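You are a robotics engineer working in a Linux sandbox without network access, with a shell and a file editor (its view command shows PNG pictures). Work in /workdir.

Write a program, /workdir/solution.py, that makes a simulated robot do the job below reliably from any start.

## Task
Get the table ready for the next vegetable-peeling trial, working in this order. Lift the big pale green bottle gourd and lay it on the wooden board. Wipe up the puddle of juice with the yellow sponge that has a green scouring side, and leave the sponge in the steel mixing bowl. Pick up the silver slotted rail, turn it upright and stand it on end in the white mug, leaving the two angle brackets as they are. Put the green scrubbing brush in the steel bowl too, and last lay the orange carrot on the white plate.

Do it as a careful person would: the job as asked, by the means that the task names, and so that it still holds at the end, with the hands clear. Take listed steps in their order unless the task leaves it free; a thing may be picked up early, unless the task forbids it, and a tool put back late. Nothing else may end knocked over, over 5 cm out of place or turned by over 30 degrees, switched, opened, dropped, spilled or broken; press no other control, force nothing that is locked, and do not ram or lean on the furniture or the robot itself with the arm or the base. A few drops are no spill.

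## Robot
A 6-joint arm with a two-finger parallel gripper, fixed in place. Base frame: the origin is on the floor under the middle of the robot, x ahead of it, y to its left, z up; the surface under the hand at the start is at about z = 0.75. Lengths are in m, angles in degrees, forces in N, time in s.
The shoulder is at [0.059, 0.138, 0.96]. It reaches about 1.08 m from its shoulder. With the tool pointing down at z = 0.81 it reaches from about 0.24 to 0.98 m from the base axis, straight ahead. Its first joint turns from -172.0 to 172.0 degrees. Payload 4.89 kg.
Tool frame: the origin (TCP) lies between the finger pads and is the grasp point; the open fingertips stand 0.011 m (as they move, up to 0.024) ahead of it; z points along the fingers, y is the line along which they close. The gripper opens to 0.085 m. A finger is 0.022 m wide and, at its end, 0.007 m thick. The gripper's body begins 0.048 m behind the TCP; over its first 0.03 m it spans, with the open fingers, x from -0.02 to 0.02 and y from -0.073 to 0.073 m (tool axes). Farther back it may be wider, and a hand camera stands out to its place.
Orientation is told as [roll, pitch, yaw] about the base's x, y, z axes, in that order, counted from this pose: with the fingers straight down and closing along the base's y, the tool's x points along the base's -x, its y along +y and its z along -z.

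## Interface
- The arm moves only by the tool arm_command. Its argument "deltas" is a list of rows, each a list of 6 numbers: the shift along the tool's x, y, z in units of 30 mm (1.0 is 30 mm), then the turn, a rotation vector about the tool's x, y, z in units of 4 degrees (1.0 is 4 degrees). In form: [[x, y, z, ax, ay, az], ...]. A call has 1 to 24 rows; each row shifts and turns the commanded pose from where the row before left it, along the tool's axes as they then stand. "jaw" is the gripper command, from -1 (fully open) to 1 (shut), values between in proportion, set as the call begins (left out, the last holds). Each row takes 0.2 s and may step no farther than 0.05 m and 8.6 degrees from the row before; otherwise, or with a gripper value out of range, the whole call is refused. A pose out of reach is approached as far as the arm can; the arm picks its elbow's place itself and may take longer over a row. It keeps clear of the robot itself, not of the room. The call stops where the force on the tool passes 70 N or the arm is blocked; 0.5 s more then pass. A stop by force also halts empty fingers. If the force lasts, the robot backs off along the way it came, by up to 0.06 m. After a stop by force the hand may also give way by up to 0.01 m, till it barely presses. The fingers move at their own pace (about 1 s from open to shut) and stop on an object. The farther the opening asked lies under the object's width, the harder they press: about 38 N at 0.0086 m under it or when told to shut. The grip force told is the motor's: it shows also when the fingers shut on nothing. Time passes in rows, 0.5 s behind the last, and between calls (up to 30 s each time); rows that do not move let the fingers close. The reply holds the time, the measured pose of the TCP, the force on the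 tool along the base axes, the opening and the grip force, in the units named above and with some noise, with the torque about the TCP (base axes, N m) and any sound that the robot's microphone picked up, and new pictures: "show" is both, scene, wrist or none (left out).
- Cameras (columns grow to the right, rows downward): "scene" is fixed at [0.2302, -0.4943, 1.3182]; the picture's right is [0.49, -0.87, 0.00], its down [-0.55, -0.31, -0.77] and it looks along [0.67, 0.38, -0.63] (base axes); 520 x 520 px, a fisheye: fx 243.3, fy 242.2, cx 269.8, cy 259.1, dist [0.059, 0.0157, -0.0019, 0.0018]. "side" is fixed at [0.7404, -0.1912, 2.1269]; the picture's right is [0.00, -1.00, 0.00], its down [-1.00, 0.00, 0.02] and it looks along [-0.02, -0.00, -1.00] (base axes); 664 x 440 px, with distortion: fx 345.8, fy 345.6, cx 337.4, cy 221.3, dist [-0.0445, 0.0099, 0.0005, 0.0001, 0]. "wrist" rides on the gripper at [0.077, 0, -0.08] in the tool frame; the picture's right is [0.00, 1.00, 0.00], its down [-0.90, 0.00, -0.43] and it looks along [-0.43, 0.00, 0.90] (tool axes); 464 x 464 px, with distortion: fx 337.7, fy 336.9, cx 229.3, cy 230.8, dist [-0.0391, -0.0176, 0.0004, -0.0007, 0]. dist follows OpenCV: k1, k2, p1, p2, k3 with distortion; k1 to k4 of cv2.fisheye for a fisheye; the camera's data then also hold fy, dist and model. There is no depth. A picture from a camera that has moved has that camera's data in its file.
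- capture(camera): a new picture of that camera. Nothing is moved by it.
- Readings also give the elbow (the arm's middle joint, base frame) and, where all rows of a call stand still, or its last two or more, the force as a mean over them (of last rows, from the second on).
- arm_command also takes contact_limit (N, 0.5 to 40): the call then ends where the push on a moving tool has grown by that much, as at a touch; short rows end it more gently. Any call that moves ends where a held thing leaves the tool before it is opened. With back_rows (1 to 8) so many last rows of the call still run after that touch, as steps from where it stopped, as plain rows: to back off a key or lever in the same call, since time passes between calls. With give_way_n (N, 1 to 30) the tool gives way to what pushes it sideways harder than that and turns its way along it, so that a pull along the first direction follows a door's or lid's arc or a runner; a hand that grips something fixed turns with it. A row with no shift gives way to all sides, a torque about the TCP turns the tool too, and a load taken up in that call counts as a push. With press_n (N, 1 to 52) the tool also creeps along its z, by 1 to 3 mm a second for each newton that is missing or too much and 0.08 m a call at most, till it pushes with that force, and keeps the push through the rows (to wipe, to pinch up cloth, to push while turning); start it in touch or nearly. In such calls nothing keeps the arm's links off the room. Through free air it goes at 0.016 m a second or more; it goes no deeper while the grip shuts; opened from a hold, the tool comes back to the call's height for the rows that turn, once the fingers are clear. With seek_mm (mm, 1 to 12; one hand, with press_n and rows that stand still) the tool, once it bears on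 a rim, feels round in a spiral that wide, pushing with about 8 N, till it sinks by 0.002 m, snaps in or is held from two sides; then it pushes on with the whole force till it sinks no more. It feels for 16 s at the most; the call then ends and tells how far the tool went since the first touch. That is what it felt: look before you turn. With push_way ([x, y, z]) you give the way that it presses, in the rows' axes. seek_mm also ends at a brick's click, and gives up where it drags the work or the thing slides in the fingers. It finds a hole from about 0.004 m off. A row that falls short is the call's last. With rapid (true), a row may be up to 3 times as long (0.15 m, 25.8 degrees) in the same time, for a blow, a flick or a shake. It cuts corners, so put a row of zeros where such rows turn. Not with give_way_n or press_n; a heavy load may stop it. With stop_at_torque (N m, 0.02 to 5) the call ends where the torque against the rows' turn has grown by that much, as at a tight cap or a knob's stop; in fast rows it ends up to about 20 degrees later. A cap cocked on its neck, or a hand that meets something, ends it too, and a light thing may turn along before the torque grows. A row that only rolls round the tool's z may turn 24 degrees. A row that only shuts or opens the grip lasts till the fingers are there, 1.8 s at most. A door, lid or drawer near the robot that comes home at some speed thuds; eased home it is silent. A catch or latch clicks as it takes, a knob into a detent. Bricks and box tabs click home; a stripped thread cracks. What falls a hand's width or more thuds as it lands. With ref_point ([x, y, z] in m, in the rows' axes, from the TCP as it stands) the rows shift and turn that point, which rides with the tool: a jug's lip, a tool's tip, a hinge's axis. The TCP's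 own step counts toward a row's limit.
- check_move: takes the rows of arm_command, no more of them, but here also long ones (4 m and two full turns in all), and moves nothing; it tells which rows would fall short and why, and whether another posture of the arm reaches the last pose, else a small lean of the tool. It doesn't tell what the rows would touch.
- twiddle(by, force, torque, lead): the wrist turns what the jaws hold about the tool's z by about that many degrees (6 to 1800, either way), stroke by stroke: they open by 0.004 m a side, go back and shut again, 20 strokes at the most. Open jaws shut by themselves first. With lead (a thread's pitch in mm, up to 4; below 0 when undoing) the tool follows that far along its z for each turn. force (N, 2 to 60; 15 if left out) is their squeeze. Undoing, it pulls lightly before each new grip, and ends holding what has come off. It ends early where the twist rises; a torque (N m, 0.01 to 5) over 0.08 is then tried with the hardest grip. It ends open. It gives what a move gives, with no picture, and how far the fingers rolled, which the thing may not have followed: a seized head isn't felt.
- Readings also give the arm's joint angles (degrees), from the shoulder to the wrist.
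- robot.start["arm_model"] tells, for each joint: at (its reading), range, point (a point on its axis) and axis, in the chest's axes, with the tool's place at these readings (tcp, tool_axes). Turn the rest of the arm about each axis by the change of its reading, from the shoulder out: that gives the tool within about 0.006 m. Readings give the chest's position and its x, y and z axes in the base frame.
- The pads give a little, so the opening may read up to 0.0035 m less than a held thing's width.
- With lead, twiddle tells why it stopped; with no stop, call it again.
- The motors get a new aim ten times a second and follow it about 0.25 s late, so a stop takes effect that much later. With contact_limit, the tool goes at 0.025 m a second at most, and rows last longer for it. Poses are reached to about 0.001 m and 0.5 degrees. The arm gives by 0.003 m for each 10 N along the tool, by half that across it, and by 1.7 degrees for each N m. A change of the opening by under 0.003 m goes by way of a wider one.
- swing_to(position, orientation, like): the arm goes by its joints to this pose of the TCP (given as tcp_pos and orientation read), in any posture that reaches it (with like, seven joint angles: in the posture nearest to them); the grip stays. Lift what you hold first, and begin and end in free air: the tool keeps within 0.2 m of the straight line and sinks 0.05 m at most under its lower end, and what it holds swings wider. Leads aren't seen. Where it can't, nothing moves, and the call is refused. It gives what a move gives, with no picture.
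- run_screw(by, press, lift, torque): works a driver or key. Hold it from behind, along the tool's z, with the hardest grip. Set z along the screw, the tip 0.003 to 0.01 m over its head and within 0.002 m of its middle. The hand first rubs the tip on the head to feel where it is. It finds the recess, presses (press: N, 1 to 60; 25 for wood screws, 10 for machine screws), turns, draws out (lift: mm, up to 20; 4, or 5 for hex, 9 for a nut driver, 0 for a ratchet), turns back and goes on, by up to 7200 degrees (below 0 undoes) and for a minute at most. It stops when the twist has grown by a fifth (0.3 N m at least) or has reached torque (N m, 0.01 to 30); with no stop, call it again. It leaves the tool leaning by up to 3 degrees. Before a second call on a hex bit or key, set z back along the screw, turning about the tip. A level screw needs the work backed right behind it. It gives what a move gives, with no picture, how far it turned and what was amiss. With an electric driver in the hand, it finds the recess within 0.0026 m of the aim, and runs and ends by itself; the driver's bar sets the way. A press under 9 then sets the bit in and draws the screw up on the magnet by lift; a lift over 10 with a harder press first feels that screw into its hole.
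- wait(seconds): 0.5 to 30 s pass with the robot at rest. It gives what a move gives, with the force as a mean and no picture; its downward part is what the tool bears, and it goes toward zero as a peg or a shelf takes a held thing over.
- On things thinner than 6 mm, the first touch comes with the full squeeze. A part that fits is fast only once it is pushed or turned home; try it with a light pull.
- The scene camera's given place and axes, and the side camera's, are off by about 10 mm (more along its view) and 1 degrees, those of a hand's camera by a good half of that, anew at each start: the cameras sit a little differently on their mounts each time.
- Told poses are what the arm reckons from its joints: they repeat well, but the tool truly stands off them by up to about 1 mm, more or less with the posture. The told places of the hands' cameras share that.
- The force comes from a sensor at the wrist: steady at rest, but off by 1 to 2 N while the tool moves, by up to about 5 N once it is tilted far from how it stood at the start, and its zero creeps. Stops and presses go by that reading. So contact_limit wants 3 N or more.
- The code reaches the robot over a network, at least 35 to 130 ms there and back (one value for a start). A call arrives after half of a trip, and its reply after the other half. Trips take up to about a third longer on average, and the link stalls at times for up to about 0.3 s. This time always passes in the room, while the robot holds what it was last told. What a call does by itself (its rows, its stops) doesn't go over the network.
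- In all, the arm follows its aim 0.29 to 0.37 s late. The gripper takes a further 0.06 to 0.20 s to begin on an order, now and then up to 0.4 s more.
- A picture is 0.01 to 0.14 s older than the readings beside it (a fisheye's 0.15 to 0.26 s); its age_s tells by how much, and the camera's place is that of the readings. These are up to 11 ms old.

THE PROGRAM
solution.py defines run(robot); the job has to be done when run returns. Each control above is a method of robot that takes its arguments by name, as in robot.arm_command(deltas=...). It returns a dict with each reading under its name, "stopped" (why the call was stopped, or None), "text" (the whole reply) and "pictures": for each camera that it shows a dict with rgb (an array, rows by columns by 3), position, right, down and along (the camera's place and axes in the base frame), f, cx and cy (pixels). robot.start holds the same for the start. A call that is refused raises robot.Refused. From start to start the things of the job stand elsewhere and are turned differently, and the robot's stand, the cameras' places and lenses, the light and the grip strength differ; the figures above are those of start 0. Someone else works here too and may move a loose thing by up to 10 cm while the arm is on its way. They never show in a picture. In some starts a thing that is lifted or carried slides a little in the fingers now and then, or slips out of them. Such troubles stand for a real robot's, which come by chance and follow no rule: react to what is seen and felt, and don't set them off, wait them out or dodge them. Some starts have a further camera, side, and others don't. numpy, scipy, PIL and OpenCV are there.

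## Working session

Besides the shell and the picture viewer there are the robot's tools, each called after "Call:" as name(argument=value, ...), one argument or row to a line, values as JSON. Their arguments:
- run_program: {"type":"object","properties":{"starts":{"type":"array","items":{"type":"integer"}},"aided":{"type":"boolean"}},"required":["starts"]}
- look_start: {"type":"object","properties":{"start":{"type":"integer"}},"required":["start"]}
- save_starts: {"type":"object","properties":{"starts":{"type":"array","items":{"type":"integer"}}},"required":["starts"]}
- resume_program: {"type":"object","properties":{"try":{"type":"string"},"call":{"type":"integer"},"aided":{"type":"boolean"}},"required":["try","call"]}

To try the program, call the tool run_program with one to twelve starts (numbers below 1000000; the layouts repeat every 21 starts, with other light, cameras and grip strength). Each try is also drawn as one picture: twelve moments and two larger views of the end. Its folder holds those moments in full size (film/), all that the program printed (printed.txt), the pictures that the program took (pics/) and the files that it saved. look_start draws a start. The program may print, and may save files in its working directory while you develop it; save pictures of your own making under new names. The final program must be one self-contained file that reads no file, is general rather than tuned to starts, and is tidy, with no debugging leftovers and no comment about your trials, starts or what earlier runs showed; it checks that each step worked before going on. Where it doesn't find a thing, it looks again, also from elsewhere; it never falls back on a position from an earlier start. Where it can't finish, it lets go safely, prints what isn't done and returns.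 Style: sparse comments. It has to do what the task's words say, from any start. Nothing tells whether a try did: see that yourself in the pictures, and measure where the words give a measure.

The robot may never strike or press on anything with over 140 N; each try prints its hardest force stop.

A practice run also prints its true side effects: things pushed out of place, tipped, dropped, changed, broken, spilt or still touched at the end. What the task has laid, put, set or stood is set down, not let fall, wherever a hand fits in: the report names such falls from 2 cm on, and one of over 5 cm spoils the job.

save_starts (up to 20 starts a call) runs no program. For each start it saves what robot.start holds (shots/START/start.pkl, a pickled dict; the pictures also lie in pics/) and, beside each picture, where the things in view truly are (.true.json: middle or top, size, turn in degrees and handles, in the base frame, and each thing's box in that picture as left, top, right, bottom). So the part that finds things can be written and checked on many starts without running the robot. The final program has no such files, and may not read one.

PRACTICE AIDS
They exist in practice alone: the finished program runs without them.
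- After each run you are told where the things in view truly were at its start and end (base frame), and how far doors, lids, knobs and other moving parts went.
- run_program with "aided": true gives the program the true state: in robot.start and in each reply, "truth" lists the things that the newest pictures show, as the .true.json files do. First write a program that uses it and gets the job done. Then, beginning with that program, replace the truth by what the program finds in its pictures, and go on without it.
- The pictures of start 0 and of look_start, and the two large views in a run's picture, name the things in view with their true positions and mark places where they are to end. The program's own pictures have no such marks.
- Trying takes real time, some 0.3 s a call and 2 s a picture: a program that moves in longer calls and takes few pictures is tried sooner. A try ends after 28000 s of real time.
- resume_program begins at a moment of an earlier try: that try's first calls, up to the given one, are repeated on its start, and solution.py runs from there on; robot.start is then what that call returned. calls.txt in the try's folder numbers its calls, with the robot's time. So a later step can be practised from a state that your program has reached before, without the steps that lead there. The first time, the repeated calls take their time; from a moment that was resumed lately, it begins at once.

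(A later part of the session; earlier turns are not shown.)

```bash
cd /workdir; cat src/d_plan.py
```

```text
# ---------------------------------------------------------------- keeping clear

def box_balls(half_x, half_y, heights, radius):
    return np.array([[x * (half_x - radius), y * (half_y - radius), z, radius]
                     for x in (-1, -0.5, 0, 0.5, 1) for y in (-1, 1) for z in heights])


def hand_balls(width):
    tip, half = fingertip(width), width / 2
    knuckle = max(0.058, half + 0.03)
    finger = [(0.007, half + 0.004, tip - 0.004, 0.004), (0.004, half + 0.007, tip - 0.018, 0.008),
              (0.008, half + 0.01, tip - 0.038, 0.011), (0.008, knuckle - 0.012, -0.05, 0.013),
              (0.008, knuckle - 0.02, -0.075, 0.015)]
    body = [(0, 0, -0.088, 0.04), (0, 0, -0.13, 0.045), (0, 0, -0.18, 0.05), (-0.045, 0, -0.115, 0.025),
            (0.083, 0, -0.093, 0.027), (0.05, 0, -0.12, 0.025)]
    return np.array([(i * x, j * y, z, r) for x, y, z, r in finger for i in (-1, 1) for j in (-1, 1)] + body)


BALLS = {
    "gourd": GOURD_BALLS,
    "sponge": box_balls(0.0475, 0.0325, (0.01, 0.022), 0.01),
    "rail": np.array([[x, 0, 0.01, 0.012] for x in np.linspace(-0.063, 0.063, 8)]),
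    "brush": box_balls(0.062, 0.024, (0.012, 0.05), 0.012),
    "carrot": CARROT_BALLS,
}
WALLS = {
    "bowl": np.column_stack([BOWL_WALL, np.full(len(BOWL_WALL), 0.002)]),
    "plate": np.array([[0, 5, 4], [70, 5, 4], [113, 23, 2]]) / 1000,
    "mug": np.array([[0, 4, 3], [36, 4, 3], [37, 93, 2.5]]) / 1000,
}
ROBOT_FOOT = [(np.array([-0.3, -0.3, 0.0]), np.array([0.19, 0.3, 0.8])),
              (np.array([-0.03, -0.09, 0.0]), np.array([0.15, 0.09, 1.04]))]
HANDLE_PLACES = ring(0.069, 0.055, count=24)
WRIST_RADIUS = 0.07
NAMES = ("gourd", "sponge", "brush", "carrot", "rail", "board", "plate", "bowl", "mug")
TABLE_MIDDLE, TABLE_HALF = np.array([0.68, 0.0, TABLE]), (0.48, 0.85)


def box_gap(points, low, high):
    beyond = np.maximum(low - points, points - high)
    return np.linalg.norm(np.maximum(beyond, 0), axis=-1) + np.minimum(beyond.max(-1), 0)


def chain_gap(points, balls):
    """Distance to the surface swept by a row of balls, each given by its coordinates and its radius."""
    start, span = balls[:-1], np.diff(balls, axis=0)
    offset = points[..., None, :] - start[:, :-1]
    share = np.clip((offset * span[:, :-1]).sum(-1) / (span[:, :-1] ** 2).sum(-1), 0, 1)
    distance = np.linalg.norm(offset - share[..., None] * span[:, :-1], axis=-1)
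    return (distance - start[:, -1] - share * span[:, -1]).min(-1)


def thing_gap(thing, points):
    local = thing.local(points)
    if thing.name in ("gourd", "carrot"):
        return chain_gap(local, BALLS[thing.name])
    if thing.name in WALLS:
        return chain_gap(np.stack([np.hypot(local[..., 0], local[..., 1]), local[..., 2]], -1), WALLS[thing.name])
    return np.min([box_gap(local, part.min(0) * [1, 1, 0], part.max(0)) for part in SHAPES[thing.name].parts], 0)


class Scene:
    """The things as they were last seen."""

    def __init__(self):
        self.things = {}
        self.stowed = {}
        self.lost = set(NAMES)
        self.rail_moved = False
        self.handle = np.ones(len(HANDLE_PLACES), bool)

    def gap(self, points, skip=()):
        gap = np.min([box_gap(points, *box) for box in ROBOT_FOOT], 0)
        for name, thing in self.things.items():
            shape = SHAPES[thing.name]
            near = box_gap(points - thing.p, -shape.reach, [shape.reach, shape.reach, shape.top]) < 0.13
            if name in skip or not near.any():
                continue
            gap[near] = np.minimum(gap[near], thing_gap(thing, points[near]))
            if name == "mug":
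                for place in HANDLE_PLACES[self.handle]:
                    loop = np.array([[*(thing.p + place * [0.87, 0.87, z]), 0.017] for z in (0.6, 1.3)])
                    gap[near] = np.minimum(gap[near], chain_gap(points[near], loop))
        return gap

    def clearance(self, qs, balls, skip=()):
        """For each arm posture, the least gap of hand and wrist to the things, and their least height."""
        frames = [arm_frames(q) for q in qs]
        points = np.array([np.vstack([p + balls[:, :3] @ axes.T, wrist]) for p, axes, wrist in frames])
        radii = np.concatenate([balls[:, 3], np.full(3, WRIST_RADIUS)])
        return (self.gap(points, skip) - radii).min(1), (points[..., 2] - radii).min(1) - TABLE

    def strain(self, poses, balls, skip=(), room=0.012):
        """A penalty for a straight run through poses that is tight or stretched; infinite if it is blocked."""
        steps = [straight_path(*a, *b)(s) for a, b in zip(poses, poses[1:]) for s in (0.25, 0.5, 0.75)]
        qs = []
        for pose in poses + steps:
            qs.append(joints_for(*pose))
            if qs[-1] is None:
                return np.inf
        gap, height = (values.min() for values in self.clearance(qs, balls, skip))
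        qs = np.array(qs)
        if gap < 0.0005 or height < 0.0005 or np.ptp(qs[:, 5]) > 120:
            return np.inf
        return 4 * max(0, 1 - gap / room) ** 2 + max(0, 24 - qs[:, 2].min()) / 10 + max(0, 24 - qs[:, 4].min()) / 10

    def support(self, p):
        board, plate = self.things.get("board"), self.things.get("plate")
        if board and np.all(np.abs(board.local(p)[:2]) < BOARD_HALF):
            return TABLE + BOARD_HEIGHT
        if plate and flat_distance(p, plate.p) < 0.1:
            return TABLE + PLATE_FLOOR
        return TABLE

    def fits(self, view, name):
        """The convincing matches for a thing in a view: near its last place, or anywhere if it is lost."""
        old = None if name in self.lost else self.things[name]
        if name not in GRIPS:
            small = [thing for other, thing in self.things.items() if other in GRIPS and other not in self.lost]
            view = view.without(shadows(view, small))
        shapes = [name]
        if name == "rail":
            shapes = ["rail in brackets"] + shapes * self.rail_moved
        found = []
        for shape in shapes:
            field, level = SHAPES[shape].colour(view), SHAPES[shape].height * UP
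            if old:
                starts = seeds(view, field, shape, old.p, 0.13) + [Thing(shape, old.p, old.yaw)]
            else:
                starts = seeds(view, field, shape, TABLE_MIDDLE, TABLE_HALF)
            for start in starts:
                fit = refine(view, field, start)
                if fit and name in GRIPS and abs(self.support(fit.p) - fit.p[2]) > 0.002:
                    p = view.on_plane(view.pixels(fit.p + level), self.support(fit.p) + level[2]) - level
                    fit = refine(view, field, Thing(shape, p, fit.yaw))
                if fit and SHAPES[shape].convinces(fit):
                    found.append(fit)
        return found

    def note(self, view, name, sought=False):
        """Updates a thing from a view and tells whether it was seen. A sought thing may be partly hidden."""
        old, lost = self.things.get(name), name in self.lost
        if not (lost or sought or view.sees(old.p + SHAPES[old.name].height * UP)):
            return False
        fits = [fit for fit in self.fits(view, name) if fit.seen > (0.35 if sought and not lost else 0.65)]
        if not fits:
            return False
        fit = max(fits, key=lambda fit: fit.score + 0.1 * fit.seen)
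        moved = old is None or flat_distance(old.p, fit.p) > 0.012
        if sought or lost or fit.merit > old.merit or (moved and fit.score > 0.87):
            self.things[name] = fit
            self.lost.discard(name)
            if moved and name == "mug":
                self.handle[:] = True
            for content, holder in self.stowed.items():
                if holder == name:
                    self.things[content].p[:2] += (fit.p - old.p)[:2]
            if fit.name == "rail in brackets":
                self.things["brackets"] = Thing("brackets", fit.p, fit.yaw)
        return True

    def refresh(self, view, names):
        for name in names:
            if name not in self.stowed:
                self.note(view, name)
        if "mug" not in self.lost and view.sees(self.things["mug"].p + 0.05 * UP):
            bare = grow(view.table & view.free, -2)
            self.handle &= sample(bare, view.pixels(self.things["mug"].p + HANDLE_PLACES)) < 0.99

    def lose(self, name, p):
        self.things[name] = Thing(name, at_height(p, TABLE), 0.0)
        self.stowed.pop(name, None)
        self.lost.add(name)


# ---------------------------------------------------------------- choosing poses

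class Grip:
    """Where a thing is gripped, in its own frame, and the leans and openings to choose from, the best first."""

    def __init__(self, point, shut, held, openings, ahead=(0,), aside=(0,), twists=(0,), flips=(0, 180), shifts=(0,)):
        self.point, self.shut, self.held, self.openings = np.array(point), shut, held, openings
        self.ahead, self.aside, self.twists, self.flips, self.shifts = ahead, aside, twists, flips, shifts


GRIPS = {
    "gourd": Grip((0.047, -0.0016, 0.04), 0.0, (0.05, 0.084), (OPEN,), ahead=(0, 4, 8, -8, -16),
                  aside=(0, 8, -8, 16, -16, 22, -22, 28, -28), flips=(0,)),
    "sponge": Grip((0.0, 0.0, 0.026), 0.045, (0.044, 0.06), (OPEN, 0.074), ahead=(0, -12, 12), shifts=(0, 0.012, -0.012)),
    "rail": Grip((-0.068, 0.0, 0.029), 0.0, (0.014, 0.03), (0.045, 0.032), ahead=(20, 30, 10)),
    "brush": Grip((-0.007, 0.0, 0.061), 0.0, (0.015, 0.07), (0.06, 0.042), ahead=(0, -12, -24, 12), aside=(0, 10, -10)),
    "carrot": Grip((-0.025, 0.0, 0.014), 0.0, (0.012, 0.04), (0.055, 0.044), twists=(0, 16, -16),
                   ahead=(0, 12, -12, 24, -24, 32, -32, -40, -48), aside=(0, 9, -9, 18, -18)),
}
GOURD_SAG = 30.0
HOVER = 0.13
SPECK = 6


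class Load:
    """A thing in the hand, described in the tool's frame."""

    def __init__(self, name, thing, p, axes):
        self.name, self.origin = name, (p, axes)
        self.attitude = axes.T @ turn(UP, thing.yaw)
        self.foot = axes.T @ (thing.p - p)
        self.balls = np.column_stack([self.in_tool(BALLS[name][:, :3]), BALLS[name][:, 3]])
        self.carried = self.balls.copy()
        if name == "gourd":
            self.carried[:, :3] = self.balls[:, :3] @ turn([0, 1, 0], -GOURD_SAG).T

    def in_tool(self, local):
        return self.foot + np.asarray(local) @ self.attitude.T

    def thing(self, p, axes):
        return Thing(self.name, p + axes @ self.foot, bearing(axes @ self.attitude[:, 0]))

    def shadows(self, view):
        return [view.hull(view.tcp + self.in_tool(part) @ view.tool.T) for part in solid(self.name)]


def cheapest(options, judge):
    """The outcome of the option whose own cost plus the penalty that the judge gives it is least."""
    least, best = np.inf, None
    for cost, *option in sorted(options, key=lambda entry: entry[0]):
        if cost >= least:
            break
        penalty, outcome = judge(*option)
        if cost + penalty < least:
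            least, best = cost + penalty, outcome
    return best


def effort(q, pose):
    goal = joints_for(*pose)
    return np.inf if goal is None else np.abs(goal - q).max() / 120


def backed(pose, distance):
    return pose[0] - distance * pose[1][:, 2], pose[1]


def raised(pose, height):
    return pose[0] + height * UP, pose[1]


def plan_look(scene, q, target, distance, balls, gaze=GAZE, yaws=range(-135, 181, 45)):
    outward = bearing(target - SHOULDER)
    options = []
    for yaw, lean in itertools.product(yaws, range(-24, 49, 12)):
        axes = tool_axes(outward + yaw, lean, outward)
        slant = np.degrees(np.arccos(-(axes @ gaze)[2]))
        options.append((max(slant, 14) / 14, (target - axes @ (gaze * distance + LENS), axes)))
    return cheapest(options, lambda pose: (effort(q, pose) + scene.strain([pose], balls, room=0.04), pose))


def plan_grasp(scene, q, name, ahead=None):
    """The pose and opening for gripping a thing."""
    grip, seen = GRIPS[name], scene.things[name]
    ahead = grip.ahead[0] if ahead is None else ahead
    options = []
    for flip, lean, aside, twist, shift, opening in itertools.product(
            grip.flips, grip.ahead, grip.aside, grip.twists, grip.shifts, grip.openings):
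        cost = abs(lean - ahead) / 12 + abs(aside) / 7 + abs(twist) / 8 + abs(shift) * 80 + grip.openings.index(opening)
        options.append((cost, flip, lean, aside, twist, shift, opening))

    def judge(flip, lean, aside, twist, shift, opening):
        thing = Thing(name, seen.p, seen.yaw + flip * (SHAPES[seen.name].period == 180))
        yaw = seen.yaw + flip + twist
        axes = turn(heading(yaw), aside) @ tool_axes(yaw, lean)
        p = thing.world(grip.point + [shift, 0, 0])
        tips = np.vstack([hand_balls(width)[:4] for width in (opening, max(grip.held[0], grip.shut))])
        p[2] = max(p[2], thing.p[2] + 0.0025 - ((tips[:, :3] @ axes.T)[:, 2] - tips[:, 3]).min())
        penalty = effort(q, backed((p, axes), HOVER))
        if np.isfinite(penalty):
            penalty += scene.strain([backed((p, axes), HOVER), backed((p, axes), 0.04), (p, axes)], hand_balls(opening), [name])
        if np.isfinite(penalty) and plan_lift(name, thing, (p, axes)) is None:
            penalty = np.inf
        return penalty, ((p, axes), opening, thing)

    return cheapest(options, judge)


def plan_lift(name, thing, pose):
    """The poses through which a gripped thing is lifted clear."""
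    if name == "gourd":
        first = (pose[0] + 0.07 * UP - 0.035 * heading(thing.yaw), pose[1])
    else:
        first = raised(pose, 0.05)
    for inward in (0.0, 0.025):
        top = (first[0] + 0.06 * UP - inward * heading(bearing(pose[0] - SHOULDER)), pose[1])
        if joints_for(*first) is not None and joints_for(*top) is not None:
            return [first, top]
    return None


def resting_pose(scene, load, holder, attitude, offset=0.0):
    """The tool pose at which the load, turned to an attitude and lowered over a holder's middle, first touches."""
    axes = attitude @ load.attitude.T
    centres = load.balls[:, :3] @ axes.T
    p = at_height(holder.p + offset - (centres.max(0) + centres.min(0)) / 2, TABLE - (centres[:, 2] - load.balls[:, 3]).min())
    heights = np.arange(0.13, 0, -0.002)
    touching = (scene.gap(p + centres + heights[:, None, None] * UP) - load.balls[:, 3]).min(1) <= 0
    return p + UP * heights[touching.argmax() if touching.any() else -1], axes


def plan_placing(scene, q, load, holder_name, opening):
    """The poses for putting a load into or onto a holder: on view, above it, at rest, and drawn back."""
    holder = scene.things[holder_name]
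    outward = bearing(holder.p - SHOULDER)
    if load.name == "gourd":
        options = [(abs(off) / 10, turn(UP, holder.yaw + flip + off), 0.0) for flip in (0, 180) for off in (0, 15, -15, 30, -30)]
    elif load.name == "rail":
        options = [(abs(abs(off) - 80) / 40, turn(UP, outward + off + 180) @ turn([0, 1, 0], 90), 0.0) for off in range(-150, 151, 10)]
    else:
        options = [(lean / 8 + abs(out) * 60, turn(heading(outward - 90), lean) @ turn(UP, yaw), out * heading(outward))
                   for yaw in range(0, 360, 20) for lean in range(0, 49, 8) for out in (0.0, -0.015, 0.015)]

    def judge(attitude, offset):
        axes = attitude @ load.attitude.T
        if not np.isfinite(effort(q, (holder.p + offset + 0.08 * UP - axes @ load.foot, axes))):
            return np.inf, None
        rest = resting_pose(scene, load, holder, attitude, offset)
        if load.name == "gourd":
            above = (rest[0] + 0.075 * UP - 0.035 * attitude[:, 0], axes)
            view, away = raised(above, 0.055), backed(rest, 0.12)
        elif load.name == "rail":
            above = raised(rest, 0.115)
            back = above[0] + 0.015 * UP - 0.16 * unit(axes[:, 2] * [1, 1, 0])
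            view = min(((back + side * axes[:, 1], axes) for side in (-0.09, 0.09)), key=lambda pose: effort(q, pose))
            away = backed(rest, 0.09)
        else:
            above = backed(raised(rest, 0.035), 0.02)
            view, away = backed(above, 0.13), backed(rest, 0.17)
        skip = [holder_name] if holder_name in ("board", "plate") else []
        penalty = effort(q, view) + scene.strain([view, above, raised(rest, -0.004), away], hand_balls(opening), skip)
        if np.isfinite(penalty) and load.name != "gourd":
            penalty += scene.strain([view, above], load.carried, room=0.008)
        return penalty, (view, above, rest, away)

    return cheapest(options, judge)


def plan_route(scene, q0, q1, balls, floor):
    """A path by the joints, arched as much as it takes to pass over everything."""
    marks = np.linspace(0, 1, 21)
    best = None
    for rise in (0, 3, 6, 10, 15, 22, 30):
        def path(s, rise=rise):
            return q0 + s * (q1 - q0) - rise * np.sqrt(abs(np.sin(np.pi * s))) ** 1.5 * np.array([0, 1, 0, 1, 0, 0])

        gap, height = scene.clearance([path(s) for s in marks], balls)
        places = np.array([arm_frames(path(s))[0] for s in marks])
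        shortfall = 0.0
        for values, wanted in ((gap, 0.03), (height, floor)):
            ramps = [values[end] + 0.3 * np.linalg.norm((places - places[end])[:, :2], axis=1) for end in (0, -1)]
            shortfall = max(shortfall, (np.minimum(np.minimum(*ramps), wanted) - values).max())
        if best is None or shortfall < best[0] - 0.002:
            best = shortfall, path, gap[1:-1].min() - min(0, gap[0], gap[-1])
        if shortfall < 0.005:
            break
    return best[1] if best[2] > 0 else None


def plan_strokes(scene, q, load, wet):
    """Lengthwise strokes of the sponge, as pairs of tool poses, that together pass over the most juice."""
    balls = np.vstack([hand_balls(GRIPS["sponge"].shut), load.balls])
    board = scene.things.get("board")
    middle = at_height(wet.mean(0), TABLE)
    options = []
    for yaw in (board.yaw if board else 0) + np.arange(0, 180, 30):
        along, across = ((wet - middle) @ heading(yaw + off) for off in (0, 90))
        stops = np.arange(along.min() - 0.05, along.max() + 0.05, 0.004)
        lanes = np.arange(across.min() - 0.024, across.max() + 0.024, 0.003)
        sides = [turn(UP, yaw + flip) @ load.attitude.T for flip in (0, 180)]
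        axes = min(sides, key=lambda axes: effort(q, (middle - axes @ load.foot, axes)))
        tcp = middle - axes @ load.foot + lanes[:, None, None] * heading(yaw + 90) + stops[:, None] * heading(yaw)
        free = (scene.gap(tcp[:, :, None] + balls[:, :3] @ axes.T) - balls[:, 3]).min(-1) > 0.0005
        runs = []
        for k, lane in enumerate(lanes):
            labels, count = ndimage.label(free[k])
            for label in range(1, count + 1):
                first, last = stops[labels == label][[0, -1]]
                rubbed = np.minimum(last, along + 0.042) - np.maximum(first, along - 0.042)
                runs.append((lane, first, last, (rubbed > 0.015) & (np.abs(across - lane) < 0.027)))
        todo = np.any([run[3] for run in runs], 0) if runs else np.zeros(len(wet), bool)
        strokes, cleared = [], 0
        while todo.sum() >= SPECK and len(strokes) < 4:
            edge = np.flatnonzero(todo)[across[todo].argmin()]
            lane, first, last, covered = max((run for run in runs if run[3][edge]), key=lambda run: (
                (run[3] & todo).sum(), -np.abs(across[run[3] & todo] - run[0]).max()))
            ends = np.clip([along[covered].min() - 0.02, along[covered].max() + 0.02], first, last)
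            strokes.append([(middle - axes @ load.foot + lane * heading(yaw + 90) + end * heading(yaw), axes)
                            for end in ends[::(-1) ** len(strokes)]])
            cleared += (covered & todo).sum()
            todo &= ~covered
        if strokes and all(joints_for(*pose) is not None for stroke in strokes for pose in stroke):
            options.append((cleared - 12 * len(strokes) - 6 * effort(q, strokes[0][0]), strokes))
    return max(options, key=lambda option: option[0])[1] if options else []
```

```bash
cd /workdir; cat src/e_job.py; cat dev/debug.py; cat dev/build.sh
```

```text
# ---------------------------------------------------------------- the job

RELEASE = {"gourd": OPEN, "sponge": OPEN, "rail": 0.05, "brush": 0.05, "carrot": 0.05}
SEARCH_PLACES = [at_height(SHOULDER, TABLE) + reach * heading(way)
                 for reach, ways in ((0.4, (-55, -10, 35)), (0.68, (-50, -20, 10, 40)), (0.92, (-40, -20, 0, 20, 40)))
                 for way in ways]
ATTEMPTS = 5


class Job:
    def __init__(self, robot):
        self.robot, self.arm = robot, Arm(robot)
        self.mount, self.scene = Mount(), Scene()
        self.load = None
        self.view = None
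        self.puddle = None
        self.wet = None

    # ---- going about

    def balls(self):
        hand = hand_balls(self.arm.width)
        return np.vstack([hand, self.load.carried]) if self.load else hand

    def grips(self, name):
        least, most = GRIPS[name].held
        return least < self.arm.width < most and self.arm.squeeze > 2.5

    def check(self, stopped=None):
        if self.load and not self.grips(self.load.name):
            name, self.load = self.load.name, None
            self.scene.lose(name, self.arm.p)
            raise Trouble(f"the {name} slipped out of the fingers")
        if stopped:
            raise Trouble(stopped)

    def move(self, pose, speed=0.15):
        self.check(self.arm.move(*pose, speed=speed))

    def feel(self, pose, **options):
        push = self.arm.feel(*pose, **options)
        self.check()
        return push

    def travel(self, pose, floor=0.11):
        path = plan_route(self.scene, self.arm.q, joints_for(*pose), self.balls(), floor)
        if path is None:
            raise Trouble("there is no free way for the hand")
        self.check(self.arm.follow(lambda s: arm_frames(path(s))[:2]) or self.arm.settle(*pose))

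    def rise(self):
        """Takes the hand up and out of whatever it was doing."""
        arm = self.arm
        if not self.load and arm.width < 0.04:
            arm.jaw(0.045)
        height = TABLE + 0.2 - arm.p[2]
        if height > 0.01:
            inward = -heading(bearing(arm.p - SHOULDER))
            poses = [(arm.p + height * (UP + share * inward), arm.axes) for share in (0, 0.3, 0.6, -0.3)]
            pose = next((pose for pose in poses if joints_for(*pose) is not None), poses[0])
            arm.move(*pose, speed=0.1)
        if not self.load:
            arm.jaw(OPEN)

    # ---- looking

    def snap(self):
        picture = self.robot.capture(camera="wrist")["pictures"]["wrist"]
        view = View(picture, self.mount, self.arm.p, self.arm.axes, self.arm.width)
        return view.without(self.load.shadows(view), 8) if self.load else view

    def look(self, sought=None):
        """Takes a picture, updates the known things in it, and tells whether the sought one is among them."""
        self.view = self.snap()
        self.scene.refresh(self.view, [name for name in NAMES if name in self.scene.things and name != sought])
        return sought is not None and self.scene.note(self.view, sought, sought=True)

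    def look_at(self, target, distance, sought=None):
        gaze = unit([-0.05, 0, 1]) if self.load else GAZE
        pose = plan_look(self.scene, self.arm.q, target, distance, self.balls(), gaze)
        if pose is None:
            return False
        self.travel(pose)
        return self.look(sought)

    def survey(self):
        foot = at_height(SHOULDER, TABLE)
        overhead = [(foot + 0.48 * heading(way) + 0.47 * UP, tool_axes(way, -8)) for way in (36, 6, -24, -54)]
        crosswise = [(foot + reach * heading(way) - axes @ (GAZE * distance + LENS), axes) for reach, way, distance, axes in (
            (0.88, 30, 0.45, tool_axes(90, 20, 30)), (0.56, -5, 0.38, tool_axes(80)),
            (0.56, -5, 0.38, tool_axes(-100)), (0.92, -28, 0.5, tool_axes(-90, 24, -28)))]
        poses = [overhead[0], crosswise[0], crosswise[1], overhead[1], overhead[2], crosswise[2], crosswise[3], overhead[3]]
        views = []
        for pose in sorted([poses, poses[::-1]], key=lambda order: effort(self.arm.q, order[0]))[0]:
            self.travel(pose, floor=0.15)
            views.append(self.snap())
        calibrate(self.mount, views)
        for view in views:
            self.scene.refresh(view, NAMES)
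        for name in NAMES:
            self.locate(name)
        patches = [patch for view in views for patch in self.juice(view, TABLE_MIDDLE, TABLE_HALF)[:1]]
        self.puddle = max(patches, key=len, default=None)

    def search(self, name):
        """Looks for a thing where it last was, then all over the table."""
        self.scene.lost.add(name)
        old = self.scene.things.get(name)
        first = [at_height(old.p, TABLE)] if old else []
        for place in first + sorted(SEARCH_PLACES, key=lambda place: flat_distance(place, old.p if old else self.arm.p)):
            if self.look_at(place, 0.45, name):
                return
        raise Trouble(f"the {name} is not to be seen")

    def locate(self, name):
        if name in self.scene.lost:
            self.search(name)
        return self.scene.things[name]

    def juice(self, view, centre, half):
        return juice(view, centre, half, self.scene.things.values())[0]

    # ---- picking up and setting down

    def pick(self, name, ahead=None):
        arm, scene = self.arm, self.scene
        if self.load:
            return
        sighted = False
        for _ in range(ATTEMPTS):
            self.locate(name)
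            grasp = plan_grasp(scene, arm.q, name, ahead)
            if grasp is None:
                raise Trouble(f"there is no room to grip the {name}")
            hover = backed(grasp[0], HOVER)
            if sighted and np.linalg.norm(hover[0] - arm.p) < 0.015 and angle_between(hover[1], arm.axes) < 15:
                break
            self.travel(hover)
            sighted = self.look(name)
            if not sighted:
                scene.lost.add(name)
        else:
            raise Trouble(f"the {name} cannot be made out from above")
        pose, opening, thing = grasp
        if opening < OPEN:
            arm.jaw(opening)
        self.move(backed(pose, 0.06), speed=0.12)
        if self.feel(pose, push=4.0) is not None and np.linalg.norm(arm.p - pose[0]) > 0.004:
            self.move(hover)
            raise Trouble(f"the fingers met something on the way to the {name}")
        arm.jaw(GRIPS[name].shut)
        if not self.grips(name):
            arm.jaw(opening)
            self.move(hover)
            raise Trouble(f"the fingers missed the {name}")
        self.load = Load(name, thing, arm.p, arm.axes)
        del scene.things[name]
        scene.rail_moved |= name == "rail"
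        first, top = plan_lift(name, thing, pose)
        self.move(first, speed=0.05)
        self.move(top, speed=0.1)

    def aim(self, holder):
        """Goes to where the holder is in view and plans the placing on a fresh sight of it."""
        arm, name = self.arm, self.load.name
        sighted = False
        for _ in range(ATTEMPTS):
            self.locate(holder)
            plan = plan_placing(self.scene, arm.q, self.load, holder, RELEASE[name])
            if plan is None:
                raise Trouble(f"there is no room to put the {name} down")
            if sighted and np.linalg.norm(plan[0][0] - arm.p) < 0.04 and angle_between(plan[0][1], arm.axes) < 25:
                return plan
            self.travel(plan[0], floor=0.04 if name == "gourd" else 0.11)
            sighted = name == "gourd" or self.look(holder)
            if not sighted:
                self.scene.lost.add(holder)
        raise Trouble(f"the {holder} cannot be made out")

    def put(self, holder):
        """Lowers the load onto a holder until it rests there, lets go and draws back."""
        arm, load = self.arm, self.load
        view, above, rest, away = self.aim(holder)
        self.move(above, speed=0.12)
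        hanging = arm.force
        if load.name == "gourd":
            self.move(raised(rest, 0.015), speed=0.04)
            self.feel(raised(rest, -0.035), push=12.0, unloaded=hanging)
        else:
            push = self.feel(raised(rest, -0.03), push=1.2)
            if push is None or arm.p[2] - rest[0][2] > 0.025:
                self.move(above)
                self.move(view)
                raise Trouble(f"the {load.name} did not come to rest where the {holder} should bear it")
        placed = load.thing(arm.p, arm.axes)
        if load.name == "rail":
            placed = Thing("rail upright", placed.p - 0.075 * UP, 0.0)
        self.scene.things[load.name], self.scene.stowed[load.name] = placed, holder
        self.load = None
        arm.jaw(RELEASE[load.name])
        self.move((away[0] + arm.p - rest[0], away[1]), speed=0.1)
        arm.jaw(OPEN)

    def deliver(self, name, holder, ahead=None):
        if name not in self.scene.stowed:
            self.pick(name, ahead)
            self.put(holder)

    def confirm_on(self, name, holder, reach):
        """Sees afresh that a thing lies on a flat holder, near enough to its middle."""
        scene = self.scene
        del scene.stowed[name]
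        if not self.look_at(scene.things[holder].p, 0.45, name):
            self.search(name)
        if not scene.note(self.view, holder, sought=True):
            self.search(holder)
        if np.any(np.abs(scene.things[holder].local(scene.things[name].p)[:2]) > reach):
            raise Trouble(f"the {name} does not lie well on the {holder}")
        scene.stowed[name] = holder

    def confirm_in(self, name, holder, reach):
        """Sees afresh that the holder stands round the place where a thing was let go."""
        scene = self.scene
        placed = scene.things[name].p.copy()
        if not (self.look(holder) or self.look_at(scene.things[holder].p, 0.4, holder)):
            self.search(holder)
        inside = flat_distance(placed, scene.things[holder].p) < reach
        if holder == "bowl":
            mouth = paint(self.view, [self.view.hull(scene.things[holder].world(ring(BOWL_RADIUS, BOWL_HEIGHT)))])
            inside &= (np.maximum(green(self.view), lime(self.view))[mouth] > 0).mean() > 0.03
        if not inside:
            scene.lose(name, placed)
            raise Trouble(f"the {name} is not in the {holder}")

    # ---- the steps

    def lay_gourd(self):
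        self.deliver("gourd", "board")
        self.confirm_on("gourd", "board", (0.06, 0.05))

    def find_puddle(self):
        places = [] if self.puddle is None else [self.puddle.mean(0)]
        for place in places + SEARCH_PLACES:
            self.look_at(place, 0.34)
            patches = self.juice(self.view, place, 0.1 if places and place is places[0] else 0.25)
            if patches and len(patches[0]) > 100:
                return np.vstack([patch for patch in patches if flat_distance(patch.mean(0), patches[0].mean(0)) < 0.06])
        raise Trouble("no puddle is to be seen")

    def juice_left(self):
        middle = self.puddle.mean(0)
        self.look_at(middle, 0.3)
        patches = [patch for patch in self.juice(self.view, middle, 0.1)
                   if np.linalg.norm(self.puddle - patch.mean(0), axis=1).min() < 0.008]
        hidden = self.wet[~self.view.sees(self.wet)]
        return np.vstack(patches + [hidden])

    def rub(self, strokes):
        arm = self.arm
        self.travel(raised(strokes[0][0], 0.05), floor=0.07)
        for start, end in strokes:
            self.move(raised(start, 0.018), speed=0.12)
            self.feel(raised(start, -0.012), push=1.0)
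            count = int(np.ceil(flat_distance(start[0], end[0]) / 0.014))
            row = [*(arm.axes.T @ at_height(end[0] - arm.p, 0) / count / 0.03), 0, 0, 0]
            self.check(arm.send([[0] * 6] + [row] * count, press_n=4.0, push_way=[float(v) for v in -arm.axes[2]]))
            self.move((arm.p + 0.018 * UP, arm.axes))
        self.move((arm.p + 0.07 * UP, arm.axes))

    def wipe(self):
        if self.wet is None:
            self.wet = self.puddle = self.find_puddle()
        self.pick("sponge")
        for _ in range(ATTEMPTS):
            strokes = plan_strokes(self.scene, self.arm.q, self.load, self.wet)
            if not strokes:
                break
            self.rub(strokes)
            self.wet = self.juice_left()
            if len(self.wet) < 0.01 * len(self.puddle):
                return
        if len(self.wet) > 0.1 * len(self.puddle):
            raise Trouble("juice is left on the table")

    def stow_sponge(self):
        self.deliver("sponge", "bowl")
        self.confirm_in("sponge", "bowl", 0.06)

    def stand_rail(self):
        self.deliver("rail", "mug")
        self.confirm_in("rail", "mug", 0.035)

    def stow_brush(self):
        beyond = flat_distance(self.locate("bowl").p, SHOULDER) - 0.88
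        self.deliver("brush", "bowl", ahead=-np.clip(170 * beyond, 0, 24))
        self.confirm_in("brush", "bowl", 0.06)

    def lay_carrot(self):
        self.deliver("carrot", "plate")
        self.confirm_on("carrot", "plate", 0.045)

    def attempt(self, step):
        for _ in range(ATTEMPTS):
            try:
                step()
                return True
            except (Trouble, self.robot.Refused) as trouble:
                print(f"Trouble: {trouble}.")
                self.rise()
        return False

    def let_go(self):
        """Sets what is still in the hand back where it came from."""
        try:
            if self.load:
                origin = self.load.origin
                self.travel(raised(origin, 0.11), floor=0.04)
                self.feel(raised(origin, -0.02), push=12.0 if self.load.name == "gourd" else 2.0)
                self.arm.jaw(RELEASE[self.load.name])
                self.load = None
                self.move(backed((self.arm.p, self.arm.axes), 0.08))
        except (Trouble, self.robot.Refused) as trouble:
            print(f"Trouble: {trouble}.")
        self.rise()


def run(robot):
    job = Job(robot)
    steps = [("finding the things", job.survey), ("gourd on the board", job.lay_gourd), ("puddle wiped up", job.wipe),
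             ("sponge in the bowl", job.stow_sponge), ("rail upright in the mug", job.stand_rail),
             ("brush in the bowl", job.stow_brush), ("carrot on the plate", job.lay_carrot)]
    while steps and job.attempt(steps[0][1]):
        print(f"Done: {steps.pop(0)[0]}.")
    job.let_go()
    if steps:
        print("Not done: " + ", ".join(label for label, _ in steps) + ".")


# ---- dev only
import time as _time, pickle as _pickle
_T = {}
_print = print
def _say(*a):
    with open('log.txt', 'a') as f: _print(*a, file=f)
def print(*a):
    _say('>>>', *a)
    if not str(a[0]).startswith('Done'): _print(*a)
_N = [0]
_cpu = _time.process_time
def _fmt(v, n=3): return '[' + ' '.join(f'{x:.{n}f}' for x in v) + ']'
def _truth(r):
    seen = {}
    for t in r.get('truth') or []:
        n = t['name']; seen[n] = seen.get(n, 0) + 1
        if n == 'angle bracket': continue
        c = np.array(t.get('centre', t.get('top')))
        if n not in _T or np.linalg.norm(_T[n][0] - c) > 0.004 or abs(wrap(_T[n][1] - t.get('yaw', 0))) > 4:
            _say(f"      TRUTH {n} {_fmt(c)} yaw {t.get('yaw')} tilt {t.get('tilt')}")
            _T[n] = (c, t.get('yaw', 0))
_read = Arm.read
def _read2(self, r):
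    s = _read(self, r)
    import sys
    f = sys._getframe(1); names = []
    while f and f.f_code.co_name not in ('run', 'attempt'):
        if f.f_code.co_name not in ('send', 'follow', '<lambda>') and not f.f_code.co_name.startswith('_'): names.append(f.f_code.co_name)
        f = f.f_back
    _say(f"{_N[0]:3d} t{r['time_s']:.1f} {'/'.join(names[::-1][:4])} p{_fmt(r['tcp_pos'], 4)} o{_fmt(r['orientation'], 0)} F{_fmt(r['contact_force'], 1)} M{_fmt(r['moment'], 2)} w{r['width']} g{r['grasp_force']} {(s or '')[:90]} {r.get('sound') or ''}")
    _N[0] += 1
    _truth(r)
    return s
Arm.read = _read2
_snap = Job.snap
_LOG = []
def _snap2(self):
    cap = self.robot.capture
    class R:
        def capture(_, camera):
            r = cap(camera=camera); _say(f"{_N[0]:3d} snap"); _truth(r); return r
    robot, self.robot = self.robot, R()
    try: v = _snap(self)
    finally: self.robot = robot
    _LOG.append(dict(n=_N[0], p=self.arm.p, axes=self.arm.axes, width=self.arm.width, error=self.mount.error, colour=self.mount.table_colour,
                     load=self.load and dict(self.load.__dict__), things={k: (t.name, t.p.copy(), t.yaw) for k, t in self.scene.things.items()}, stowed=dict(self.scene.stowed)))
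    _pickle.dump(_LOG, open('log.pkl', 'wb'))
    _N[0] += 1
    return v
Job.snap = _snap2
_note = Scene.note
def _note2(self, view, name, sought=False):
    old = self.things.get(name)
    ok = _note(self, view, name, sought)
    t = self.things.get(name)
    if t is not old and (sought or old is None or flat_distance(old.p, t.p) > 0.006):
        _say(f"      {'sought' if sought else 'note'} {t.name} {_fmt(t.p, 4)} yaw {t.yaw:.1f} score {t.score:.2f} seen {t.seen:.2f} br {t.bright:.2f}" + (f" shift {flat_distance(old.p, t.p) * 1000:.1f}" if old else ''))
    elif sought: _say(f"      MISSED {name}")
    return ok
Scene.note = _note2
_left = Job.juice_left
def _left2(self):
    w = _left(self); _say(f"      juice left {len(w)} of {len(self.puddle)}"); return w
Job.juice_left = _left2
cd /workdir; cat src/[a-z]_*.py > dev/lib.py
if [ "$1" = debug ]; then cat dev/lib.py dev/debug.py > solution.py; fi
if [ "$1" = final ]; then cp dev/lib.py solution.py; fi
```

```bash
cd /workdir; cat dev/replay.py; cat dev/t13.py; grep -n "MISSED\|Trouble\|>>>" runs/010_start11/log.txt | head -70; ls runs/010_start11
```

```text
import pickle,glob,sys,os
from data import *
def load(run):
    d=f'/workdir/runs/{run}'; log=pickle.load(open(d+'/log.pkl','rb'))
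    fs=sorted(glob.glob(d+'/pics/*_wrist.png'))[1:]
    m=Mount(); m.error=log[-1]['error']; m.known=True; m.table_colour=log[-1]['colour']
    out={}
    for f,l in zip(fs,log):
        out[l['n']]=(f,l)
    def get(n):
        f,l=out[n]
        v=View(loadpic(f),m,l['p'],l['axes'],l['width']); sc=Scene()
        for k,(name,p,yaw) in l['things'].items(): sc.things[k]=Thing(name,p,yaw)
        sc.stowed=l['stowed']; sc.lost=set(NAMES)-set(sc.things); v.load=None
        if l['load']:
            ld=Load.__new__(Load); ld.__dict__.update(l['load']); v=v.without(ld.shadows(v),8); v.load=ld
        return v,sc
    return list(out),get
if __name__=='__main__':
    ns,get=load(sys.argv[1]); cols=int(sys.argv[2]); sc_=float(sys.argv[3]); ims=[]; lab=[]
    for n in ([int(a) for a in sys.argv[4:]] or ns):
        v,sc=get(n)
        ims.append(draw(v,[t for t in sc.things.values() if (t.p-v.place)@v.axes[:,2]>0.05 and np.abs(v.pixels(t.p)-232).max()<400])); lab.append(str(n))
    save(ims,cols,lab,sc_)
from replay import *
ns,get=load(sys.argv[1])
for n in ns:
    v,sc=get(n)
    out=[]
    for name in sys.argv[2:]:
        if name not in sc.things: continue
        f=sc.fits(v,name)
        if f:
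            f=max(f,key=lambda f:f.score); out.append(f'{name} {f.p[:2].round(4)} y{f.yaw:.0f} s{f.score:.2f} v{f.seen:.2f} b{f.bright:.2f}')
    if out: print(n,*out)
37:>>> Done: finding the things.
68:>>> Done: gourd on the board.
105:>>> Done: puddle wiped up.
120:>>> Done: sponge in the bowl.
147:>>> Done: rail upright in the mug.
173:      MISSED bowl
177:>>> Done: brush in the bowl.
198:      MISSED plate
202:      MISSED plate
206:      MISSED plate
210:      MISSED plate
214:      MISSED plate
218:      MISSED plate
222:      MISSED plate
226:      MISSED plate
230:      MISSED plate
234:      MISSED plate
238:      MISSED plate
242:      MISSED plate
246:      MISSED plate
250:      MISSED plate
251:>>> Trouble: the plate is not to be seen.
257:      MISSED plate
265:      MISSED plate
269:      MISSED plate
273:      MISSED plate
277:      MISSED plate
281:      MISSED plate
285:      MISSED plate
289:      MISSED plate
293:      MISSED plate
297:      MISSED plate
301:      MISSED plate
305:      MISSED plate
309:      MISSED plate
313:      MISSED plate
317:      MISSED plate
318:>>> Trouble: the plate is not to be seen.
326:      MISSED plate
334:      MISSED plate
338:      MISSED plate
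346:      MISSED plate
350:      MISSED plate
373:>>> Done: carrot on the plate.
calls.txt
film
film.png
log.pkl
log.txt
pics
printed.txt
solution.py
```

```bash
cd /workdir; grep -n -B3 -A3 "MISSED" runs/010_start6/log.txt | cut -c1-190 | head -80
```

```text
35-      note bowl [0.8284 -0.3389 0.7500] yaw 0.0 score 0.96 seen 1.00 br -0.42
36- 17 t30.1 survey/locate/search/look_at p[0.3043 -0.3488 1.0950] o[-0 24 -55] F[-0.5 0.6 -0.5] M[-0.05 -0.10 0.03] w0.0853 g0.2  
37- 18 snap
38:      MISSED brush
39- 19 t32.4 survey/locate/search/look_at p[0.4680 -0.4866 1.0937] o[0 12 -50] F[-0.5 0.6 -0.6] M[-0.07 -0.11 0.02] w0.0853 g0.1  
40-      TRUTH courgette [0.450 -0.745 0.776] yaw -2.0 tilt 0
41- 20 snap
42:      MISSED brush
43- 21 t35.8 survey/locate/search/look_at p[0.4799 -0.0742 1.0940] o[-0 24 -10] F[-1.3 -0.2 -0.9] M[0.07 -0.16 0.00] w0.0853 g0.0  
44- 22 snap
45:      MISSED brush
46- 23 t38.4 survey/locate/search/look_at p[0.6559 -0.2166 1.0925] o[0 12 -20] F[-0.6 0.1 -0.8] M[-0.01 -0.05 0.00] w0.0853 g0.1  
47- 24 snap
48:      MISSED brush
49- 25 t41.2 survey/locate/search/look_at p[0.6748 -0.5172 1.0759] o[0 0 -40] F[-0.4 0.0 0.5] M[-0.01 -0.06 0.01] w0.0853 g0.0  
50- 26 snap
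51:      MISSED brush
52- 27 t43.9 survey/locate/search/look_at p[0.8149 -0.2749 1.0755] o[-0 0 -20] F[-0.7 -0.7 0.1] M[0.13 -0.11 0.00] w0.0853 g0.0  
53- 28 snap
54:      MISSED brush
55- 29 t48.6 survey/locate/search/look_at p[0.4076 0.2437 1.0944] o[-0 24 35] F[-1.1 -1.0 -0.6] M[0.13 -0.11 -0.01] w0.0853 g0.0  
56- 30 snap
57-      sought brush [0.3138 0.0216 0.7500] yaw 228.9 score 0.86 seen 1.00 br -0.24
--
177-105 t195.9 rise/jaw p[0.3545 0.0691 0.9501] o[-0 24 49] F[-1.6 -0.4 -0.8] M[0.02 -0.14 0.05] w0.0853 g0.1  
178-106 t196.8 stow_brush/deliver/pick/travel p[0.3521 0.0689 0.9290] o[0 24 49] F[-1.4 -0.4 0.0] M[0.06 -0.17 0.06] w0.0853 g0.0  
179-107 snap
180:      MISSED brush
181-108 t199.6 stow_brush/deliver/pick/locate p[0.2704 0.0193 1.0927] o[0 12 6] F[-0.7 0.1 -0.9] M[0.00 -0.09 0.01] w0.0853 g0.0  
182-109 snap
183-      sought brush [0.3475 -0.0565 0.7500] yaw 230.4 score 0.85 seen 1.00 br -0.20 shift 87.0
```

```bash
cd /workdir; sed -n 160,205p runs/010_start11/log.txt | cut -c1-190; sed -n 318,375p runs/010_start11/log.txt | cut -c1-170 | grep -v TRUTH | tail -42
```

```text
      TRUTH vegetable brush [0.892 -0.437 1.004] yaw 160.0 tilt 8
 92 snap
      sought bowl [0.9666 -0.4650 0.7500] yaw 0.0 score 0.81 seen 0.72 br -0.23 shift 1.0
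 93 t189.4 stow_brush/deliver/put/move p[0.9586 -0.4614 0.9223] o[2 32 161] F[0.1 -0.4 -0.5] M[0.02 0.10 0.03] w0.0255 g36.4  
      TRUTH vegetable brush [0.956 -0.461 0.891] yaw 160.0 tilt 8
 94 t193.4 stow_brush/deliver/put/feel p[0.9679 -0.4652 0.8523] o[1 32 160] F[1.3 -0.5 1.4] M[-0.03 0.11 0.02] w0.0255 g35.8 stopped in row 5: the force on the tool changed by as much as was
      TRUTH vegetable brush [0.966 -0.465 0.821] yaw 160.0 tilt 8
 95 t194.8 stow_brush/deliver/put/jaw p[0.9676 -0.4652 0.8516] o[1 32 160] F[0.2 -0.3 0.4] M[0.00 0.09 0.02] w0.05 g0.1  
      TRUTH sponge [0.967 -0.466 0.772] yaw None tilt None
      TRUTH vegetable brush [0.973 -0.466 0.819] yaw 160.0 tilt 3
 96 t197.8 stow_brush/deliver/put/move p[0.8839 -0.4324 0.9959] o[1 32 161] F[0.3 -0.1 0.4] M[-0.02 0.09 -0.01] w0.05 g0.1  
 97 t199.4 stow_brush/deliver/put/jaw p[0.8840 -0.4324 0.9960] o[2 32 161] F[0.2 -0.5 0.6] M[0.04 0.09 0.03] w0.0851 g0.1  
 98 snap
      MISSED bowl
 99 t201.9 stow_brush/confirm_in/look_at/travel p[0.8980 -0.3538 1.0176] o[27 25 -156] F[0.2 -0.6 1.0] M[0.07 0.11 0.03] w0.0851 g0.0  
100 snap
      sought bowl [0.9660 -0.4647 0.7500] yaw 0.0 score 0.77 seen 1.00 br -0.35 shift 0.6
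>>> Done: brush in the bowl.
101 t205.5 lay_carrot/deliver/pick/travel p[0.9833 0.0965 0.9614] o[29 3 -93] F[0.1 -0.2 0.6] M[-0.01 0.08 0.00] w0.0851 g0.1  
102 t208.9 lay_carrot/deliver/pick/travel p[0.8352 0.5293 0.9038] o[18 -11 -28] F[0.6 0.3 0.0] M[-0.04 0.10 0.01] w0.0851 g0.0  
103 snap
      sought carrot [0.8972 0.5450 0.7500] yaw 335.8 score 0.89 seen 1.00 br -0.24 shift 2.0
104 t210.7 lay_carrot/deliver/pick/jaw p[0.8353 0.5291 0.9038] o[18 -11 -28] F[0.1 0.2 -0.3] M[-0.02 0.03 -0.01] w0.0553 g0.1  
105 t212.5 lay_carrot/deliver/pick/move p[0.8551 0.5438 0.8391] o[18 -11 -28] F[0.4 0.6 0.4] M[-0.10 0.09 -0.01] w0.0553 g0.0  
106 t215.7 lay_carrot/deliver/pick/feel p[0.8749 0.5553 0.7833] o[18 -11 -28] F[0.6 0.2 0.3] M[-0.06 0.13 0.02] w0.0553 g0.0  
107 t217.3 lay_carrot/deliver/pick/jaw p[0.8750 0.5552 0.7834] o[18 -11 -28] F[0.2 0.2 0.3] M[-0.07 0.08 0.00] w0.0276 g35.5  
      TRUTH carrot [0.904 0.549 0.766] yaw 154.0 tilt 7
108 t219.4 lay_carrot/deliver/pick/move p[0.8741 0.5552 0.8327] o[18 -12 -28] F[0.6 0.4 -0.8] M[-0.05 0.11 -0.01] w0.0276 g35.6  
      TRUTH carrot [0.903 0.549 0.816] yaw 154.0 tilt 7
109 t221.4 lay_carrot/deliver/pick/move p[0.8743 0.5552 0.8931] o[19 -11 -28] F[0.8 0.3 -1.2] M[-0.03 0.11 0.00] w0.0276 g35.5  
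      TRUTH carrot [0.903 0.549 0.876] yaw 154.0 tilt 7
110 t225.5 lay_carrot/deliver/put/aim p[0.9246 -0.0192 0.9525] o[16 -10 -90] F[0.2 0.4 -0.2] M[-0.06 0.08 -0.01] w0.0276 g36.0  
      TRUTH carrot [0.932 -0.047 0.934] yaw 92.0 tilt 9
111 t229.5 lay_carrot/deliver/put/aim p[0.5263 -0.4286 0.9694] o[19 -11 -163] F[-0.9 -0.5 0.4] M[0.11 -0.14 0.06] w0.0276 g36.2  
      TRUTH carrot [0.502 -0.445 0.952] yaw 19.0 tilt 7
112 t230.5 lay_carrot/deliver/put/aim p[0.5232 -0.4285 0.9680] o[19 -12 -163] F[-1.0 -0.5 0.6] M[0.11 -0.16 0.06] w0.0276 g36.0  
      TRUTH carrot [0.498 -0.445 0.951] yaw 19.0 tilt 7
113 snap
      MISSED plate
114 t232.8 lay_carrot/deliver/put/aim p[0.3771 -0.4293 1.1031] o[8 8 176] F[0.0 0.1 -0.1] M[0.00 0.02 -0.02] w0.0276 g35.5  
      TRUTH carrot [0.356 -0.432 1.076] yaw -4.0 tilt 26
115 snap
      MISSED plate
116 t234.0 lay_carrot/deliver/put/aim p[0.3929 -0.4578 1.1025] o[8 8 176] F[-0.4 0.2 -0.2] M[-0.06 -0.03 0.01] w0.0276 g36.3  
      TRUTH carrot [0.372 -0.460 1.076] yaw -4.0 tilt 26
117 snap
>>> Trouble: the plate is not to be seen.
173 t316.7 lay_carrot/deliver/put/aim p[0.7629 -0.0212 1.1130] o[-0 6 179] F[-0.4 0.3 -0.4] M[-0.05 -0.02 0.00] w0.0276 g36.0  
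174 t320.5 lay_carrot/deliver/put/aim p[0.4460 -0.4500 1.1145] o[0 -0 131] F[0.5 0.5 -0.5] M[-0.07 0.06 0.00] w0.0276 g35.8  
175 t321.5 lay_carrot/deliver/put/aim p[0.4452 -0.4499 1.1193] o[-0 0 131] F[0.1 0.0 -0.8] M[0.00 0.00 -0.01] w0.0276 g35.4  
176 snap
      MISSED plate
177 t322.7 lay_carrot/deliver/put/aim p[0.4615 -0.4794 1.1196] o[0 -0 130] F[-0.2 0.0 -0.8] M[-0.02 -0.03 0.00] w0.0276 g36.0  
178 snap
      sought plate [0.4802 -0.4915 0.7500] yaw 0.0 score 0.76 seen 0.69 br 0.49 shift 0.4
179 t325.1 lay_carrot/deliver/put/aim p[0.5531 -0.4698 0.9677] o[18 -11 157] F[-1.3 -0.3 0.2] M[0.06 -0.24 0.05] w0.0276 g35.8  
180 snap
      MISSED plate
181 t327.4 lay_carrot/deliver/put/aim p[0.4456 -0.4495 1.1193] o[0 0 130] F[-0.2 -0.1 -0.5] M[0.03 -0.04 -0.01] w0.0276 g35.5  
182 snap
      MISSED plate
183 t328.6 lay_carrot/deliver/put/aim p[0.4615 -0.4794 1.1188] o[-0 -0 130] F[-0.3 -0.1 -0.6] M[-0.01 -0.04 0.01] w0.0276 g35.8  
184 snap
      sought plate [0.4803 -0.4916 0.7500] yaw 0.0 score 0.77 seen 0.66 br 0.49 shift 0.1
185 t331.0 lay_carrot/deliver/put/aim p[0.5533 -0.4703 0.9685] o[19 -11 157] F[-1.1 -0.4 0.1] M[0.07 -0.23 0.03] w0.0276 g36.0  
186 snap
      MISSED plate
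187 t333.3 lay_carrot/deliver/put/aim p[0.4453 -0.4498 1.1189] o[-0 -0 130] F[-0.4 -0.2 -0.8] M[0.01 -0.07 -0.01] w0.0276 g35.5  
188 snap
      MISSED plate
189 t334.5 lay_carrot/deliver/put/aim p[0.4626 -0.4790 1.1196] o[0 0 130] F[-0.1 -0.4 -0.3] M[0.03 -0.02 -0.01] w0.0276 g35.8  
190 snap
      sought plate [0.4802 -0.4916 0.7500] yaw 0.0 score 0.79 seen 0.71 br 0.49 shift 0.1
191 t336.9 lay_carrot/deliver/put/aim p[0.5533 -0.4703 0.9675] o[19 -12 156] F[-1.0 -0.2 0.3] M[0.06 -0.22 0.06] w0.0276 g35.9  
192 snap
      sought plate [0.4795 -0.4923 0.7500] yaw 0.0 score 0.75 seen 0.83 br 0.49 shift 1.0
193 t339.6 lay_carrot/deliver/put/move p[0.5139 -0.4984 0.8476] o[18 -11 156] F[-0.5 -0.5 0.2] M[0.10 -0.14 0.03] w0.0276 g36.4  
194 t342.6 lay_carrot/deliver/put/feel p[0.5108 -0.5011 0.8024] o[18 -11 156] F[-1.2 -0.4 0.5] M[0.10 -0.24 0.04] w0.0276 g35.8 stopped in row 3: the force on the tool ch
195 t343.6 lay_carrot/deliver/put/feel p[0.5108 -0.5013 0.8021] o[18 -11 156] F[-0.8 -0.7 1.1] M[0.03 -0.18 0.04] w0.0276 g36.2 stopped in row 2: the force on the tool ch
196 t345.0 lay_carrot/deliver/put/jaw p[0.5109 -0.5012 0.8022] o[18 -11 156] F[-1.0 -0.3 0.4] M[0.06 -0.19 0.05] w0.05 g0.1  
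197 t348.0 lay_carrot/deliver/put/move p[0.5613 -0.4633 0.9597] o[18 -12 157] F[-1.4 -0.4 0.1] M[0.05 -0.23 0.02] w0.0504 g0.0  
198 t349.6 lay_carrot/deliver/put/jaw p[0.5613 -0.4633 0.9597] o[18 -12 157] F[-1.4 -0.1 0.2] M[0.01 -0.24 0.02] w0.0851 g0.0  
199 t352.0 lay_carrot/confirm_on/look_at/travel p[0.5088 -0.5270 1.0943] o[0 12 130] F[-0.2 -0.1 0.3] M[0.00 -0.04 -0.01] w0.0851 g0.1  
200 snap
      sought carrot [0.4824 -0.4943 0.7590] yaw 159.5 score 1.00 seen 1.00 br -0.26 shift 5.9
      sought plate [0.4803 -0.4915 0.7500] yaw 0.0 score 0.96 seen 1.00 br 0.41 shift 0.0
>>> Done: carrot on the plate.
201 t353.3 let_go/rise/jaw p[0.5089 -0.5270 1.0943] o[0 12 130] F[-0.3 -0.1 0.0] M[0.00 -0.04 -0.01] w0.0851 g0.1  
```

```bash
cd /workdir/dev; python3 replay.py 010_start11 3 0.9 113 115 178 180 98 100
```

```text
(no output)
```

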